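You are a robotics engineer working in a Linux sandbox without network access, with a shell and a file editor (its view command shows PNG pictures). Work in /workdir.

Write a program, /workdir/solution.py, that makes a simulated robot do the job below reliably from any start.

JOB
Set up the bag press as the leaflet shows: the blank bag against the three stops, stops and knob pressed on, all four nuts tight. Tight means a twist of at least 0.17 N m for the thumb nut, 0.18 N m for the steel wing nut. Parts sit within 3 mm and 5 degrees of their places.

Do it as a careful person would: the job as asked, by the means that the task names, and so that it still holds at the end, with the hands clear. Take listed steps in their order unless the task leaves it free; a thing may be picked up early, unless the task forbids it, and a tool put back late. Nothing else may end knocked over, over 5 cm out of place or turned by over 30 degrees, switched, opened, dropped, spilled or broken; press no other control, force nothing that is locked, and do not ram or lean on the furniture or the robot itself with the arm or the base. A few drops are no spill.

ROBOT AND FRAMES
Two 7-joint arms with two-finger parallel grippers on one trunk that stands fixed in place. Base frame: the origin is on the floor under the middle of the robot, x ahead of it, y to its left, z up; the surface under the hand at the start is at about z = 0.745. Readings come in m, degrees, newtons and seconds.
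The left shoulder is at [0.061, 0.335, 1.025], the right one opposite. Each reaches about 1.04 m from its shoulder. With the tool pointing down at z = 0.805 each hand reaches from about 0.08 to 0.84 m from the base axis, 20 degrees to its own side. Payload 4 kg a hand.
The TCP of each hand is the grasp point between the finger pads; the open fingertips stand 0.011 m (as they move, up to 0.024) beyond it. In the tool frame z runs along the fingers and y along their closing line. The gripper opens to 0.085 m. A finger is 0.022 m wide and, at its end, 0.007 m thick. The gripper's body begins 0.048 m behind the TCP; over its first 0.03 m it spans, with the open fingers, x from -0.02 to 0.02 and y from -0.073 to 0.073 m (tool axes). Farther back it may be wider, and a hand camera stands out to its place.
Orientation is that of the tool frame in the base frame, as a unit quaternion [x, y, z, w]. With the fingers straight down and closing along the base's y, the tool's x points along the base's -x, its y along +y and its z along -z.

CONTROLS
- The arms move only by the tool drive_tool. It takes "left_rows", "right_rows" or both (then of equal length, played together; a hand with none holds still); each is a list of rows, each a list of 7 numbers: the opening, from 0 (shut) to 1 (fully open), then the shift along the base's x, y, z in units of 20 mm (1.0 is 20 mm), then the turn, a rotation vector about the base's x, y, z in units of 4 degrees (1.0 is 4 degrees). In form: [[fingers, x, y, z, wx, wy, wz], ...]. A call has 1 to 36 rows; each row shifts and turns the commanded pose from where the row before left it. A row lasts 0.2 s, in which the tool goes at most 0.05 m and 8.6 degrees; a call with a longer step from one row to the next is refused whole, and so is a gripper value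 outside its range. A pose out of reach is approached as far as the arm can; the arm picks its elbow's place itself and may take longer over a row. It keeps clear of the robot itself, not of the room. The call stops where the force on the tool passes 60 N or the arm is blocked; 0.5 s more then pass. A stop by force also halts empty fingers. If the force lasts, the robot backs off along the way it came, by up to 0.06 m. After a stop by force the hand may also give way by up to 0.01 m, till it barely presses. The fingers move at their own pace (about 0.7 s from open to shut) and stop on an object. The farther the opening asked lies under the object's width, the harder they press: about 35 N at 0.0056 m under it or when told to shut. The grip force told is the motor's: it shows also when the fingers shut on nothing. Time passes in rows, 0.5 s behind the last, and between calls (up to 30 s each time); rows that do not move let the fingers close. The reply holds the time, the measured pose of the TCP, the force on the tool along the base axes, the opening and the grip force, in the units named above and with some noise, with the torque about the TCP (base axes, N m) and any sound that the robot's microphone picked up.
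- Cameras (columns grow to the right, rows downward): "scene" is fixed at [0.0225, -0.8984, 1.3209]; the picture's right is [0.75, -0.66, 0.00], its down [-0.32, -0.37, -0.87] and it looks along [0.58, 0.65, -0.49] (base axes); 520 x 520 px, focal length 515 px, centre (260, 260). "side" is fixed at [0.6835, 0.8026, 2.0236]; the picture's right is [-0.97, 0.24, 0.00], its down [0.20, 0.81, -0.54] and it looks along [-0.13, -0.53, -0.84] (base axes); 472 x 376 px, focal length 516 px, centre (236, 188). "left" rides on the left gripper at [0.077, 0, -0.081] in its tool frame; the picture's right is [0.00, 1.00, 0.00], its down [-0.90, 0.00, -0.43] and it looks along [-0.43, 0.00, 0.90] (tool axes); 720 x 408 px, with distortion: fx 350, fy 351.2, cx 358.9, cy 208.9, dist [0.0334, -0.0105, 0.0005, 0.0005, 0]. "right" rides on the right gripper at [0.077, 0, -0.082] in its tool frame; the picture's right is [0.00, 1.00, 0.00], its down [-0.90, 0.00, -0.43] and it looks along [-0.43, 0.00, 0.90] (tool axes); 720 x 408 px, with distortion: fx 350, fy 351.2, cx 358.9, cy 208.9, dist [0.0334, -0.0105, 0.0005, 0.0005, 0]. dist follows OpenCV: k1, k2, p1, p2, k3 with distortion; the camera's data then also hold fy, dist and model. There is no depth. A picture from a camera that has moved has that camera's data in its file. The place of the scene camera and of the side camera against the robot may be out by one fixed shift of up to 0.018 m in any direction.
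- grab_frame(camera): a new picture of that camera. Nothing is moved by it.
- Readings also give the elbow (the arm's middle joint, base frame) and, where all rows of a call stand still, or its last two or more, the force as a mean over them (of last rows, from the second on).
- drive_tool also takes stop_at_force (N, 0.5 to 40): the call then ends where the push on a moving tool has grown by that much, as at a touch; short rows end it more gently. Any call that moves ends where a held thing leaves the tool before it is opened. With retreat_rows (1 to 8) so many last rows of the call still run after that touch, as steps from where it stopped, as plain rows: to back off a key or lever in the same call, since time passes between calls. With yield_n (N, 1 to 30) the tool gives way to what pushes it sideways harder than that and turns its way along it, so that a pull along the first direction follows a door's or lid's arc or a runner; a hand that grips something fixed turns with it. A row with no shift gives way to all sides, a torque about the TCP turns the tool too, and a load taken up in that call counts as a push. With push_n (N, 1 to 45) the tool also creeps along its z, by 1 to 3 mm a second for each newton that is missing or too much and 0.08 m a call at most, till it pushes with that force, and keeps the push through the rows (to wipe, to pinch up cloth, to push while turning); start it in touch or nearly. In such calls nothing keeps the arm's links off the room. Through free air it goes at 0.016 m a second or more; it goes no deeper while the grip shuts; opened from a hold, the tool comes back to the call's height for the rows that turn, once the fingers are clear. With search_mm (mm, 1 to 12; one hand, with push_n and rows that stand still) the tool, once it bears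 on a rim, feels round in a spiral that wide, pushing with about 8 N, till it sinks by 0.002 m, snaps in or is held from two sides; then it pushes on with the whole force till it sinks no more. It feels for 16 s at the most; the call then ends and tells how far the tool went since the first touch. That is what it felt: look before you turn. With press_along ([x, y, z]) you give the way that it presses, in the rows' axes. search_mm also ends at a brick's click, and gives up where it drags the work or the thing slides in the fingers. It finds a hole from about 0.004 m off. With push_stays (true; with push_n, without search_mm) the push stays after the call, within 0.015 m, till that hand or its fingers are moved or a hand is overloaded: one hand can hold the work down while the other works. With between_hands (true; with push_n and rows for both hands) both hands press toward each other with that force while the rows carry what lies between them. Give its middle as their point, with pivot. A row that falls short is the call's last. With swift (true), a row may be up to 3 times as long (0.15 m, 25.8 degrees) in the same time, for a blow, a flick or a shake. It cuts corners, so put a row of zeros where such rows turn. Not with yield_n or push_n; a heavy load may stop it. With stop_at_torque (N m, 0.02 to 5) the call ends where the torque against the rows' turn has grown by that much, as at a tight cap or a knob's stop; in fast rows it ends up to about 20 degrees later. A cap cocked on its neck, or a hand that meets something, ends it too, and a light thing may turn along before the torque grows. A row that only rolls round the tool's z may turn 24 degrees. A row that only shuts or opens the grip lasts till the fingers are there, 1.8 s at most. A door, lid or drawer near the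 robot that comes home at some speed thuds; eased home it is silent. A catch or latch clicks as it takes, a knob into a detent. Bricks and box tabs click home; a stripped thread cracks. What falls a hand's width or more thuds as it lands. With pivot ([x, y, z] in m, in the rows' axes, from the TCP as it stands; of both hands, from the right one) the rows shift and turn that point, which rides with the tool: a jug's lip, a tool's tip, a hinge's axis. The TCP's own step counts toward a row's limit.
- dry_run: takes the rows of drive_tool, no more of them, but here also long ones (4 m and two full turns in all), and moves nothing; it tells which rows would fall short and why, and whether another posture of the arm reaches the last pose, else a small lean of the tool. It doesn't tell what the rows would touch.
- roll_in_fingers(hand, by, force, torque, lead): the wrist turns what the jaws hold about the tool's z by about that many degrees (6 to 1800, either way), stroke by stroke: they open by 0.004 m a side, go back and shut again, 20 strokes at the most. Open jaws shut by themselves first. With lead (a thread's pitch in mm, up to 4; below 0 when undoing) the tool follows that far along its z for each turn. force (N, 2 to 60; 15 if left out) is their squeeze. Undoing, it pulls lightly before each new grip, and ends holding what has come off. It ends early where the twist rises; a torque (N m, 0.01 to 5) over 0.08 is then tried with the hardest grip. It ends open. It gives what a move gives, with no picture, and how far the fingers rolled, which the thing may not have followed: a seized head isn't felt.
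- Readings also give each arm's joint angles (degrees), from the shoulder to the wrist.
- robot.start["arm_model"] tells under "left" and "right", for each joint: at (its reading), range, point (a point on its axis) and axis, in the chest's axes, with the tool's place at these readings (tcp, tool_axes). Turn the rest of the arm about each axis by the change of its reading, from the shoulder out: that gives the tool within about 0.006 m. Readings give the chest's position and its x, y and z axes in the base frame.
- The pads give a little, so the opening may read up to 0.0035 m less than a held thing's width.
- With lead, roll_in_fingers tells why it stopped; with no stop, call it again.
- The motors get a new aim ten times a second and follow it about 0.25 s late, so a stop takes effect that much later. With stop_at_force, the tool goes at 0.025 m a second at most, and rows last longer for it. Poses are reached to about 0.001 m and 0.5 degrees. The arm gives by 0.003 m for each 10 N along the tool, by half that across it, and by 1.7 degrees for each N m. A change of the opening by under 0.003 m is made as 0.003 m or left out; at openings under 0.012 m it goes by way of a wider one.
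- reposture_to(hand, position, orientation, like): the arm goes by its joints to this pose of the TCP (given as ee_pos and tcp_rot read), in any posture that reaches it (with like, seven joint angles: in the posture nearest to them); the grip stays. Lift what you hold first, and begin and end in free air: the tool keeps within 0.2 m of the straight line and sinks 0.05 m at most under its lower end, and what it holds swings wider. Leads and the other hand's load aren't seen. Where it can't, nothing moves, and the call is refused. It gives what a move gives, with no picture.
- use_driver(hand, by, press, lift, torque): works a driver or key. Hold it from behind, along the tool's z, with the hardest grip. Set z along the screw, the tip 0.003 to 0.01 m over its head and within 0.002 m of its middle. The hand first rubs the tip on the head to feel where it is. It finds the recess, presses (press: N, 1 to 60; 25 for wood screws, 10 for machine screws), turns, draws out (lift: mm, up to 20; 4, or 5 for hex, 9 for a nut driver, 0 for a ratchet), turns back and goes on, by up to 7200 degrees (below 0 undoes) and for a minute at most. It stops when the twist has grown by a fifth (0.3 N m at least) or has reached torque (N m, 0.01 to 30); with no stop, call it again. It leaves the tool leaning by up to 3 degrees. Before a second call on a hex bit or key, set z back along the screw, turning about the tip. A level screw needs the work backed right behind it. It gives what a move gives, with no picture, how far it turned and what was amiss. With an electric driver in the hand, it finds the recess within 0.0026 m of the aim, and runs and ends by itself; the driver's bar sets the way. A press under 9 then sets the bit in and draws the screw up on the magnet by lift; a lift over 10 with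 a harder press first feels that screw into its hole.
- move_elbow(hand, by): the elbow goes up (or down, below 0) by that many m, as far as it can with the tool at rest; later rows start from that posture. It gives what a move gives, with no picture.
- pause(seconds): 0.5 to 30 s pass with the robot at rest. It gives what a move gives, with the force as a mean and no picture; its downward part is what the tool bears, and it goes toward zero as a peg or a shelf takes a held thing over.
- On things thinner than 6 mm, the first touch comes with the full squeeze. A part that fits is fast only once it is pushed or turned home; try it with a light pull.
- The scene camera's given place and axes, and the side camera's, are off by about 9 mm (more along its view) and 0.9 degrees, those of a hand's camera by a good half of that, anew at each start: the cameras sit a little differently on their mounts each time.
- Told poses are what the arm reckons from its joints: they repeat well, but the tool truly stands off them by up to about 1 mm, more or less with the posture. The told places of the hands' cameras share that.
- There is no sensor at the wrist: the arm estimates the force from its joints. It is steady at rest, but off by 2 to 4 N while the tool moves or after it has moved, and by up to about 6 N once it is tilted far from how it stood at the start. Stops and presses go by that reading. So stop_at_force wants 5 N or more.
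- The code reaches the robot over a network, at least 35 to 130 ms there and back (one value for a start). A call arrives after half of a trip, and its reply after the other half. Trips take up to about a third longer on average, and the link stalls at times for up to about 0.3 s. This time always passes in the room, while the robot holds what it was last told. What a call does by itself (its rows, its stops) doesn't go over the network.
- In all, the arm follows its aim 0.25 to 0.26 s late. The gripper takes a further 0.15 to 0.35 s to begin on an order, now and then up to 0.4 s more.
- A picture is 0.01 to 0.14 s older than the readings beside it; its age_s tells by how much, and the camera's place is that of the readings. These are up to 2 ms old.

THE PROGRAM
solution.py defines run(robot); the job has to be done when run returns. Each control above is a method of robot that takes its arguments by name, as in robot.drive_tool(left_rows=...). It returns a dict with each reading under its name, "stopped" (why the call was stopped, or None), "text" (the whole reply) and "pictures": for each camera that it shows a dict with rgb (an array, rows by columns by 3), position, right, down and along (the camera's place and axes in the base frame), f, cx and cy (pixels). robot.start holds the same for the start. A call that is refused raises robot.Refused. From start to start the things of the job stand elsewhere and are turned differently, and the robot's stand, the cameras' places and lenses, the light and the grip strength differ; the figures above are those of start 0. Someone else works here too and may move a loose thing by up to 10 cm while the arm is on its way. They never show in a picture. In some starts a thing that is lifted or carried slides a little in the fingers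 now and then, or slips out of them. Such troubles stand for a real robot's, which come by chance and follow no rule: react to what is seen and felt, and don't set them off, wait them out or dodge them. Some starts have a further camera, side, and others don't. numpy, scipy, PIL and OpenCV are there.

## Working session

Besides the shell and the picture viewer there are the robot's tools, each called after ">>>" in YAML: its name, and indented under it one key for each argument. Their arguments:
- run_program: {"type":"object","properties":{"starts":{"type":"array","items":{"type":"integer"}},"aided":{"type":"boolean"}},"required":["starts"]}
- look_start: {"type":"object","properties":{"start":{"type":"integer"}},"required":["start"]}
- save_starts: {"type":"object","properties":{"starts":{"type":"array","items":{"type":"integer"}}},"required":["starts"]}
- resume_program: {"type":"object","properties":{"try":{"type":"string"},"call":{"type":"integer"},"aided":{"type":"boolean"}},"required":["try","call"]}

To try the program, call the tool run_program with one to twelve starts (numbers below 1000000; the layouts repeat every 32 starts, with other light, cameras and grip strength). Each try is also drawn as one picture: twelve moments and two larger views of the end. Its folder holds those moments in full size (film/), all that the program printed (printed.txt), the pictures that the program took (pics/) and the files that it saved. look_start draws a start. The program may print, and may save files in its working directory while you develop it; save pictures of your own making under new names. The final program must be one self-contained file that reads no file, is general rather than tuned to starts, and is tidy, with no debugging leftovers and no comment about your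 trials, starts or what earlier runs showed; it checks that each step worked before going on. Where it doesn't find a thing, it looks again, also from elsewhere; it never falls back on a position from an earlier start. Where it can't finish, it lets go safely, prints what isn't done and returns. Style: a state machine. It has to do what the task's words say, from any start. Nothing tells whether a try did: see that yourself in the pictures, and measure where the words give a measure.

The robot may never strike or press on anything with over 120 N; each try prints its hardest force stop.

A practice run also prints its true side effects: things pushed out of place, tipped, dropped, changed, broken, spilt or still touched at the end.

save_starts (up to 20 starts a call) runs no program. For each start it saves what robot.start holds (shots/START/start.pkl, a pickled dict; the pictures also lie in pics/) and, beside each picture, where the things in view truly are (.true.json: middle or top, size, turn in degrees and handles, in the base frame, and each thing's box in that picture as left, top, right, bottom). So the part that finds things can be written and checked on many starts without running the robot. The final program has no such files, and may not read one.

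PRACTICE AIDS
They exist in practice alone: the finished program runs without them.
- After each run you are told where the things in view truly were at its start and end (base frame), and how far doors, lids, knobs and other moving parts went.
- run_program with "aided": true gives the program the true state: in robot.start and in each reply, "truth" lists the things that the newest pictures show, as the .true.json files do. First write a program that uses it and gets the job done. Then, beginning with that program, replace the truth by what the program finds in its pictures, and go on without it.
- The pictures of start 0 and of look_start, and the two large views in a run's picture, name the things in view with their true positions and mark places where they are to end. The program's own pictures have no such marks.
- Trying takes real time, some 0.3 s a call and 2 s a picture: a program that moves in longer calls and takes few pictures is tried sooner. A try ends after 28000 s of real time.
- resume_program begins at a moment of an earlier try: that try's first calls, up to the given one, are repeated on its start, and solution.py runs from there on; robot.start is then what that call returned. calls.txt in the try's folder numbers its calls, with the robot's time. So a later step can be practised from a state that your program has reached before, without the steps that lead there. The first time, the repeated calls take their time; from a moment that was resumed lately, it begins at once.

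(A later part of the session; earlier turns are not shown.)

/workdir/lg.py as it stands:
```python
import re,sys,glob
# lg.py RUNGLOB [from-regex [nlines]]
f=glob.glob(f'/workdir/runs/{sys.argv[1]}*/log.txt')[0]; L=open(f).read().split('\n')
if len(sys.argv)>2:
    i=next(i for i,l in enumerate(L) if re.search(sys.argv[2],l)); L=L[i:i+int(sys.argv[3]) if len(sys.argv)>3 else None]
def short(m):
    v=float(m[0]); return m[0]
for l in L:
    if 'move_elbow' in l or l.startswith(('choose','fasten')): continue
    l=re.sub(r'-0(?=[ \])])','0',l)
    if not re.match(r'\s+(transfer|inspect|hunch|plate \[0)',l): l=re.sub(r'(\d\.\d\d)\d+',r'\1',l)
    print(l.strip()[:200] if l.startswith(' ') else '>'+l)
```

```bash
cd /workdir; for s in 195 203 196 197 215 207; do echo == $s; python3 lg.py 034_start$s waited | grep -E "inspect wing nut \(|inspect wing nut F|transfer|gripped|UPRIGHT|TROUBLE|waited|set down|STOP|held|inspect hinge bar \(|seat" | cut -c1-170; done
```

```text
== 195
waited 251.4 660.4
inspect wing nut ([0.108 -0.616 0.406] [0.46 -0.378 0.761] 179.8 90.0 0.915)
transfer right STAGE 2.7 w 39.4 pick [0.46 -0.399 0.778] -90.2 [26.0 -0.108 0] put [0.522 -0.227 0.778] -90.2 [-56.0 0.232 0]
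gripped 0.03 0.03 [0.40 0.58 1.15]
held ([-0.95 0.01 0] [0 0.00 0]) ([-3.1 0.02 2.6] [-0.00 -0.20 0.00]) (0.47 0.50)
set down [-0.28 -0.30 1.49] None
inspect wing nut ([-1.319 -0.719 -2.4] [0.52 -0.243 0.754] -180.0 0 1.127)
transfer left final 1.749 w 15.0 pick [0.517 -0.243 0.783] 0.002 [0 -10.0 0] put [0.645 0.337 0.815] -0.005 [0.101 -10.7 0]
UPRIGHT 0
inspect wing nut ([0.126 -0.404 0.943] [0.449 -0.42 0.761] -16.8 90.0 0.941)
transfer right STAGE 2.6 w 39.4 pick [0.442 -0.443 0.778] -106.8 [30.6 -9.3 0] put [0.441 -0.408 0.781] -106.8 [-47.9 14.5 0]
gripped 0.03 0.03 [0.90 0.17 0.68]
held ([-1.12 0.01 0] [0 0 0]) ([-3.1 0.02 2.3] [0.00 0.91 -0.00]) (0.53 0.59)
set down [0.36 -0.15 2.2] None
inspect wing nut ([0.026 1.93 -3.2] [0.437 -0.42 0.754] 166.4 0 1.156)
transfer right final 5.8 w 15.0 pick [0.446 -0.422 0.782] -13.6 [5.9 24.3 0] put [0.64 0.227 0.813] 180.0 [0.097 -25.7 0]
UPRIGHT 0
== 203
waited 248.8 656.7
inspect wing nut ([-0.019 0.054 -1.302] [0.566 -0.417 0.754] 89.8 0 1.08)
transfer right STAGE 0.626 w 15.0 pick [0.566 -0.417 0.784] -90.2 [0 0 0] put [0.585 -0.073 0.802] 0 [0 0 0]
gripped 0.01 0.01 [0.28 -0.00 0.00]
held ([0.64 0.00 0] [0 -0.00 0]) ([0.79 0.01 -0.22] [0.00 -0.70 -0.00]) (0.54 0.60)
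set down [0.11 0.12 -0.1] None
inspect wing nut ([0.688 1.457 0.1] [0.585 -0.072 0.772] 179.7 0 1.099)
transfer left final 0.572 w 15.0 pick [0.585 -0.072 0.799] -0.287 [0 0 0] put [0.747 0.287 0.812] -0.194 [-0.124 -0.522 0]
UPRIGHT 0
inspect wing nut ([0.937 0.271 0.488] [0.573 -0.536 0.761] -97.1 90.0 0.88)
transfer right STAGE 4.2 w 39.4 pick [0.558 -0.534 0.778] 172.9 [-1.731 -13.9 0] put [0.554 -0.506 0.777] 52.9 [44.7 -33.8 0]
gripped 0.03 0.03 [0.15 -0.40 1.35]
held ([0.19 -0.00 0] [0 0 0]) ([1.45 -0.00 -2.1] [0.00 -4.1 -0.00]) (0.34 0.39)
set down [0.49 0.12 0.99] None
inspect wing nut ([-5.0 -4.6 -2.8] [0.558 -0.5 0.754] 142.8 0 1.043)
transfer right STAGE 0.626 w 15.0 pick [0.558 -0.5 0.784] -37.2 [0 0 0] put [0.525 0.142 0.784] 0 [0 0 0]
gripped 0.01 0.01 [-0.74 0.88 -0.69]
held ([0.23 -0.01 0] [0 -0.00 0]) ([3.3 0.00 -1.56] [0 1.32 0.00]) (0.29 0.59)
set down [-0.04 -0.17 1.70] None
inspect wing nut ([-0.675 1.822 -1.705] [0.524 0.143 0.754] -179.6 0 1.16)
transfer left final 0.789 w 15.0 pick [0.522 0.143 0.784] 0.381 [0.033 -5.0 0] put [0.745 0.177 0.814] -0.188 [-0.14 -5.5 0]
UPRIGHT 0
== 196
waited 249.4 665.4
inspect wing nut ([-0.618 -0.099 1.579] [0.368 -0.399 0.761] -67.3 90.0 0.822)
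transfer right STAGE 7.5 w 39.4 pick [0.355 -0.405 0.777] -157.3 [3.9 -9.2 0] put [0.449 -0.305 0.775] 112.7 [55.3 23.2 0]
gripped 0.03 0.03 [0.71 -0.03 0.86]
held ([-1.40 0 0] [0 0.00 0]) ([-1.56 -0.00 0.24] [0.00 1.35 -0.00]) (0.55 0.56)
set down [-0.14 -0.11 0.37] None
inspect wing nut ([0.41 -5.2 -2.2] [0.444 -0.297 0.754] 22.6 0 1.149)
transfer left final 1.591 w 39.4 pick [0.443 -0.295 0.785] -67.4 [-9.2 -3.8 0] put [0.683 0.203 0.817] -101.6 [-9.4 2.7 0]
UPRIGHT 0
inspect wing nut ([-0.776 0.164 1.605] [0.373 -0.51 0.762] 157.1 94.5 0.889)
transfer right STAGE 4.0 w 39.2 pick [0.364 -0.532 0.778] -112.9 [29.5 -12.4 0] put [0.352 -0.417 0.78] -142.9 [-32.9 43.4 0]
gripped 0.03 0.03 [0.55 0.19 0.76]
held ([-0.65 -0.00 0] [0 0 0]) ([-2.9 -0.00 2.6] [0 10.2 0.00]) (0.41 0.49)
set down [0.52 0.25 1.26] None
inspect wing nut ([0.953 -0.954 -2.3] [0.341 -0.428 0.754] 127.2 0 1.123)
transfer left final 5.5 w 15.0 pick [0.336 -0.422 0.782] -52.8 [-15.9 -12.1 0] put [0.697 0.31 0.815] -11.7 [-3.7 -18.9 0]
UPRIGHT 0
== 197
waited 247.0 654.5
inspect wing nut ([-0.055 1.011 0.925] [0.484 -0.414 0.761] -137.7 89.5 0.875)
transfer right STAGE 3.4 w 39.3 pick [0.469 -0.398 0.778] 132.3 [-19.2 -17.5 0] put [0.463 -0.399 0.778] 102.3 [54.2 11.8 0]
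gripped 0.03 0.03 [0.40 0.19 1.02]
held ([-0.40 -0.01 0] [0 0 0]) ([0.46 -0.00 -1.04] [0.00 -1.17 -0.00]) (0.45 0.44)
set down [-0.16 0.42 0.79] None
inspect wing nut ([0.799 -2.9 -1.808] [0.461 -0.387 0.754] 11.7 0 1.186)
transfer right STAGE 0.626 w 15.0 pick [0.461 -0.387 0.784] 11.7 [0 0 0] put [0.521 -0.031 0.802] 0 [0 0 0]
gripped 0.01 0.01 [-0.08 0.16 -0.29]
held ([0.13 0.00 0] [0 -0.00 0]) ([0.12 0.00 -0.00] [-0.00 -0.27 0.00]) (0.66 0.66)
set down [0.32 -0.43 -0.2] None
inspect wing nut ([-1.665 -0.33 0.2] [0.519 -0.032 0.772] -0.606 0 1.15)
transfer left final 0.57 w 15.0 pick [0.519 -0.032 0.799] -0.606 [0 0 0] put [0.647 0.287 0.813] -0.148 [-0.059 -0.03 0]
UPRIGHT 0
inspect wing nut ([-0.202 0.137 1.329] [0.44 -0.54 0.761] -115.2 90.0 0.924)
transfer right STAGE 7.2 w 39.4 pick [0.429 -0.535 0.777] 154.8 [-2.6 -5.4 0] put [0.466 -0.393 0.775] 124.8 [49.3 34.3 0]
gripped 0.03 0.03 [1.28 0.13 0.78]
held ([-1.16 -0.00 0] [0 0.00 0]) ([-3.7 -0.00 2.8] [-0.00 0.27 0.00]) (0.37 0.42)
set down [-0.12 0.86 0.52] None
inspect wing nut ([1.887 -5.9 -2.5] [0.46 -0.387 0.754] 34.7 0 0.997)
transfer right final 5.6 w 15.0 pick [0.466 -0.383 0.782] 34.7 [-11.4 16.4 0] put [0.639 0.177 0.814] 179.9 [-0.109 -20.0 0]
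UPRIGHT 0
== 215
waited 250.8 653.7
inspect wing nut ([-0.438 -0.192 1.431] [0.537 -0.493 0.761] 178.7 90.0 0.923)
transfer right STAGE 2.3 w 39.4 pick [0.537 -0.514 0.778] -91.3 [26.0 -0.6 0] put [0.539 -0.471 0.778] -91.3 [-56.0 1.293 0]
gripped 0.03 0.03 [0.14 0.85 0.83]
held ([-0.33 -0.01 0] [0 0.00 0]) ([-0.80 0.00 0.59] [0.00 0.20 0]) (0.69 0.70)
set down [-0.26 -0.22 1.26] None
inspect wing nut ([0.26 0.547 -2.2] [0.539 -0.486 0.754] 179.1 0 1.149)
transfer right STAGE 0.626 w 15.0 pick [0.539 -0.486 0.784] -0.899 [0 0 0] put [0.619 -0.08 0.802] 0 [0 0 0]
gripped 0.01 0.01 [-0.13 0.26 -0.09]
held ([-0.33 0.00 0] [0 -0.00 0]) ([-0.13 0.02 -0.24] [0 -0.80 0]) (0.32 0.37)
set down [0.48 0.60 -0.2] None
inspect wing nut ([-2.8 1.18 0.198] [0.616 -0.078 0.772] -170.7 0 1.083)
transfer left final 0.788 w 15.0 pick [0.615 -0.078 0.802] 9.3 [0.81 -4.9 0] put [0.745 0.237 0.815] -0.08 [0.39 -5.5 0]
UPRIGHT 0
inspect wing nut ([0.485 0.33 2.0] [0.564 -0.58 0.761] 131.3 90.0 0.882)
transfer right STAGE 2.5 w 39.4 pick [0.581 -0.564 0.778] 41.3 [-21.1 24.0 0] put [0.54 -0.542 0.781] 71.3 [47.4 -16.0 0]
gripped 0.03 0.03 [-0.17 -0.90 1.46]
held ([-0.70 -0.00 0] [0 0 0]) ([-4.0 -0.01 4.0] [0.00 0.05 -0.00]) (0.40 0.45)
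set down [-0.06 0.10 0.69] None
inspect wing nut ([-1.909 -1.723 -1.694] [0.542 -0.53 0.754] 160.5 0 1.101)
transfer right final 5.6 w 15.0 pick [0.551 -0.533 0.782] -19.5 [8.3 23.6 0] put [0.737 0.127 0.812] 179.8 [0.344 -25.5 0]
UPRIGHT 0
== 207
waited 242.4 654.0
inspect hinge bar ([0.438 0.13 0.797] [0.88 0.336 0.754] 96.0 0.118 1.101)
transfer left ROUGH 5.9 w 5.6 pick [0.852 0.39 0.808] 0 [0 -20.0 0] put [0.606 0.04 0.826] 0 [0 -20.0 0]
gripped 0.00 0.00 [-0.30 -0.15 -0.78]
set down [0.14 0.28 0.03] None
inspect hinge bar ([0.017 2.2 -0.733] [0.635 -0.012 0.772] 96.8 0.262 1.192)
transfer right final 3.8 w 16.0 pick [0.626 -0.007 0.801] 96.7 [-19.9 -2.6 0] put [0.75 -0.034 0.801] -90.1 [20.0 -0.02 0]
gripped 0.01 0.01 [0.47 -0.64 0.40]
held ([0.38 -0.00 0] [0 -0.00 0]) ([1.74 0.06 5.7] [0.02 -0.55 0.05]) (0.16 0.72)
>seat hinge bar #85 t716 v7 right
seat [0.58 -0.38 0.55] [0.08 0.12 0.17] [-1.7 -1 -0.7] stopped in row 15 (right hand): the force on the t
inspect wing nut ([-0.301 -0.563 -0.495] [0.567 -0.367 0.754] 89.9 0 1.187)
transfer right final 5.1 w 15.0 pick [0.569 -0.373 0.783] 89.9 [15.0 -0.018 0] put [0.744 0.027 0.832] -0.056 [-0.015 -15.0 0]
UPRIGHT 0
inspect wing nut ([0.053 0.159 0.717] [0.62 -0.503 0.761] 138.1 90.0 1.013)
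transfer right ROUGH 2.1 w 22.2 pick [0.627 -0.496 0.78] -45.0 [0 0 0] put [0.531 -0.269 0.78] -45.0 [0 0 0]
gripped 0.02 0.02 [0.16 -0.14 0.45]
set down [0.20 0.03 0.10] None
inspect wing nut ([2.5 -1.173 -0.101] [0.526 -0.278 0.761] 137.9 90.0 0.913)
transfer right STAGE 9.1 w 38.1 pick [0.534 -0.267 0.777] 47.9 [-7.4 6.7 0] put [0.538 -0.275 0.776] 137.9 [37.6 41.5 0]
gripped 0.03 0.03 [-0.01 -0.40 1.14]
held ([-0.48 0.00 0] [0 0.00 0]) ([-4.7 0.01 3.7] [0 10.4 0]) (0.24 0.34)
set down [-0.33 -0.14 1.03] None
inspect wing nut ([6.7 -0.57 -3.0] [0.534 -0.266 0.754] 72.7 0 1.13)
transfer right final 1.181 w 15.0 pick [0.533 -0.27 0.783] 72.7 [9.5 -3.0 0] put [0.746 -0.083 0.833] -0.056 [-0.01 -10.0 0]
UPRIGHT 0
```

```bash
cd /workdir && cat tmp/m2.py; free -m; cat /sys/fs/cgroup/memory.max /sys/fs/cgroup/memory.peak 2>/dev/null; cat /sys/fs/cgroup/memory.events 2>/dev/null; cat src/d_calib.py | sed -n 1,125p
```

```text
import resource,time,tracemalloc,lib
from tv import *
def wrap(mod,name):
    f=getattr(mod,name); st={'m':0,'t':0,'n':0}
    def g(*a,**k):
        c=tracemalloc.get_traced_memory()[0]; tracemalloc.reset_peak(); t=time.process_time(); r=f(*a,**k); st['t']+=time.process_time()-t; st['n']+=1; st['m']=max(st['m'],(tracemalloc.get_traced_memory()[1]-c)>>20); return r
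    setattr(mod,name,g); S[name]=st
S={}
for n in 'feature_tracks outline_candidates slid_onto_edges colour_patches colour_peak'.split(): wrap(lib,n)
tracemalloc.start()
def mem(t): print(t,resource.getrusage(resource.RUSAGE_SELF).ru_maxrss//1024,'MB now',rss(),tracemalloc.get_traced_memory()[0]>>20, round(time.process_time()))
run=[r for r in RUNS if 'start85/' in r][0]
d=pickle.load(open(run,'rb')); rb=Rb(); rb.start=d['start']; a=Arm(rb,'right'); mem('load'); calibrate(a,d['pics']['right'][2:]); mem('calib')
n,V,T,P=tour(run); A=V['left']+V['right']; mem('tour')
w=World(); w.spot_plate(V['left'][:2]+V['right'][:2]); mem('plate'); ok=w.spot_fixtures(A); mem('fixt')
w.spot_loose_things(A,LOOSE_KINDS[:5]); mem('large')
w.spot_loose_things(A,LOOSE_KINDS); mem('small')
print(S,len(A),{k:v.dtype for k,v in A[3].tones.items()})
               total        used        free      shared  buff/cache   available
Mem:            3984         365        3525          13         326        3619
Swap:              0           0           0


# ---------------------------------------------------------------- calibrating a hand camera

class Chart:
    """A level patch of the room, seen from straight above: rows run along x, columns along y."""

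    def __init__(self, low, high, z, cell):
        self.low, self.high, self.z, self.cell = np.array(low[:2], float), np.array(high[:2], float), z, cell
        self.shape = tuple(np.ceil((self.high - self.low) / cell).astype(int))

    def points(self, cells):
        """From (column, row) to the room."""
        cells = np.asarray(cells, float)
        return np.concatenate([self.low + cells[..., ::-1] * self.cell, np.full(cells.shape[:-1] + (1,), self.z)], -1)

    def grid(self):
        return self.points(np.stack(np.meshgrid(np.arange(self.shape[1]), np.arange(self.shape[0])), -1))

    def pixels(self, view):
        """Each cell's place in the picture, and whether the picture shows it."""
        coarse = view.project(self.points(np.stack(np.meshgrid(*(np.arange(0, n + 8, 8) for n in self.shape[::-1])), -1)))
        columns, rows = np.meshgrid(*(np.arange(n, dtype=np.float32) / 8 for n in self.shape[::-1]))
        pixels = cv2.remap(coarse.astype(np.float32), columns, rows, cv2.INTER_LINEAR)
        return pixels, (view.sample(pixels, view.open_area) > 0) & view.within(pixels)

    def draw(self, view):
        pixels, covered = self.pixels(view)
        return view.sample(pixels, view.rgb), covered


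def colour_cast(colours):
    """The tint of pixels that are mostly grey in truth."""
    return np.median((colours + 6) / (colours + 6).mean(1, keepdims=True), 0)


def mount_by_pads(arm, pictures, shifts):
    """The camera's mount as the open finger pads tell it; they alone stay sharp in the mean picture."""
    mean = dict(pictures[0], rgb=np.mean([p["rgb"] for p in pictures], 0),
                position=np.zeros(3), right=X, down=Y, along=Z)
    views, shape = [View(mean)], pad_shape(round(arm.opening / MM, 1))
    expected = (arm.told_camera @ arm.mount).inv
    tries = [fit(views, shape, expected.shifted(np.array(shift) * (MM, MM, 1.5 * MM)), (8, 8, 12, 0.01, 0.01, 0.01), (12, 8, 5, 3, 2, 2))
             for shift in itertools.product(shifts, repeat=3)]
    pads = max(tries, key=lambda pose: edge_score(views, shape, pose))
    return arm.told_camera.inv @ pads.inv, edge_score(views, shape, pads)


def feature_tracks(views, level):
    """Spots that show in several pictures: for each sighting its picture, its spot and its pixel."""
    found = []
    for view in views:
        reach = view.on_level([(0, 0), (719, 0), (160, 300), (560, 300)], level)
        chart = Chart(np.maximum(reach.min(0), view.pose.p - 0.35), np.minimum(reach.max(0), view.pose.p + 0.35), level, 0.7 * MM)
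        image, covered = chart.draw(view)
        inner = cv2.erode(covered.astype(np.uint8), np.ones((15, 15), np.uint8))
        keys, looks = cv2.SIFT_create(1200, contrastThreshold=0.008).detectAndCompute(cv2.cvtColor(image, cv2.COLOR_RGB2GRAY), inner)
        keep = [i for i, key in enumerate(keys) if 2.5 < key.size < 20]
        found.append((chart.points(np.reshape([keys[i].pt for i in keep], (-1, 2))), looks[keep] if keep else np.zeros((0, 128))))
    links = []
    starts = np.cumsum([0] + [len(places) for places, _ in found])
    for (i, (places, looks)), (j, (others, other_looks)) in itertools.combinations(enumerate(found), 2):
        if min(len(places), len(others)) > 1:
            unlike = cdist(looks, other_looks) + 1e4 * (cdist(places, others) > 0.02)
            best, second = np.partition(unlike, 1, axis=1)[:, :2].T
            links += [(starts[i] + a, starts[j] + unlike[a].argmin()) for a in np.flatnonzero((best < 170) & (best < 0.7 * second))]
    links = np.reshape(links, (-1, 2)).astype(int)
    graph = sparse.coo_matrix((np.ones(len(links)), links.T), shape=(starts[-1],) * 2)
    spot = connected_components(graph, directed=False)[1]
    picture = np.repeat(np.arange(len(views)), np.diff(starts))
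    count = np.bincount(spot)
    distinct = np.bincount(np.unique(np.c_[spot, picture], axis=0)[:, 0])
    keep = ((count > 1) & (count == distinct))[spot]
    places = np.vstack([places for places, _ in found])
    return picture[keep], np.unique(spot[keep], return_inverse=True)[1], places[keep]


def adjust_mount(views, mount, pivot):
    """Bundle adjustment: turns the mount about the pivot (camera's frame) till the pictures agree on level surfaces."""
    picture, spot, places = feature_tracks(views, MAT_LEVEL)
    if len(spot) < 30:
        return mount
    seen = np.vstack([v.normalised(v.project(places[picture == i])) for i, v in enumerate(views) if (picture == i).any()])
    origins = np.array([(v.told @ mount).p for v in views])[picture]
    rotations = np.array([(v.told @ mount).R for v in views])[picture]
    spots = np.stack([np.bincount(spot, places[:, k]) for k in range(3)], 1) / np.bincount(spot)[:, None]
    first_spot = 3 + 6 * len(views)
    columns = np.c_[np.tile(np.arange(3), (len(spot), 1)), 3 + 6 * picture[:, None] + np.arange(6),
                    first_spot + 3 * spot[:, None] + np.arange(3)]
    heights = first_spot + 2 + 3 * np.arange(len(spots))
    spread = np.r_[[0.007] * 3, np.tile([0.4 * MM] * 3 + [0.0006] * 3, len(views)), np.full(spots.size, 0.02)]

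    def misses(u):
        local = np.einsum("nij,ni->nj", rotations, spots[spot] + u[:, 9:] - origins - u[:, 3:6])
        local = Rotation.from_rotvec(-u[:, :3]).apply(Rotation.from_rotvec(-u[:, 6:9]).apply(local) - pivot) + pivot
        return ((local[:, :2] / local[:, 2:] - seen) * views[0].focal).ravel()

    x = np.zeros(len(spread))
    for scale in (10, 6, 4, 2, 1, 0.7, 0.5, 0.5, 0.5):
        miss = misses(x[columns])
        slopes = np.stack([(misses(x[columns] + 1e-6 * e) - miss) / 1e-6 for e in np.eye(12)], 1)
        J = sparse.csr_matrix((slopes.ravel(), (np.repeat(np.arange(len(miss)), 12), np.repeat(columns, 2, 0).ravel())),
                              (len(miss), len(x)))
        error = np.linalg.norm(miss.reshape(-1, 2), axis=1)
        weight = np.repeat(1 / (1 + (error / scale) ** 2) ** 2, 2) / 0.3 ** 2
        stiffness, strayed = spread ** -2.0, x.copy()
        if scale <= 2:
            above = (spots[:, 2] + x[heights])[:, None] - (BENCH_LEVEL, MAT_LEVEL, PLATE_LEVEL)
            strayed[heights] = above[np.arange(len(above)), np.abs(above).argmin(1)]
            stiffness[heights] += (MM * (1 + (strayed[heights] / (2.5 * MM * scale)) ** 2)) ** -2
        x -= spsolve((J.T @ sparse.diags(weight) @ J + sparse.diags(stiffness)).tocsc(), J.T @ (weight * miss) + stiffness * strayed)
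    return mount @ Pose().turned(Rotation.from_rotvec(x[:3]).as_matrix(), pivot)


def calibrate(arm, pictures):
    """Finds where the camera truly sits on the hand; tells whether the pads were made out."""
    for shifts in ((-10, -5, 0, 5, 10), (-3, 0, 3), (-6, -1.5, 1.5, 6)):
        arm.mount, score = mount_by_pads(arm, pictures, shifts)
        if score > 0.7:
            break
    pivot = (arm.told_camera @ arm.mount).inv(np.zeros(3))
    arm.mount = adjust_mount([arm.view(p) for p in pictures], arm.mount, pivot)
    arm.mount, score = mount_by_pads(arm, pictures, [0])
    return score > 0.4
```

```bash
cd /workdir && cat tmp/conf.json && wc -l src/*.py && ls
```

```text
{"real":1500,"troubles":8,"only":["hinge bar","wing nut"]}
   418 src/a_geom.py
   112 src/b_shapes.py
   141 src/b_things.py
   171 src/c_arm.py
   125 src/d_calib.py
   198 src/e_find.py
   349 src/f_world.py
   395 src/g_plan.py
   686 src/h_job.py
  2595 total
__pycache__
build.py
conf.sh
dev.py
exp
harness.py
lg.py
lib.py
meas.py
mon.py
pics
py
runs
rv.py
shots
solution.py
src
start0
sv.py
tmp
tr.sh
tv.py
x.sh
```

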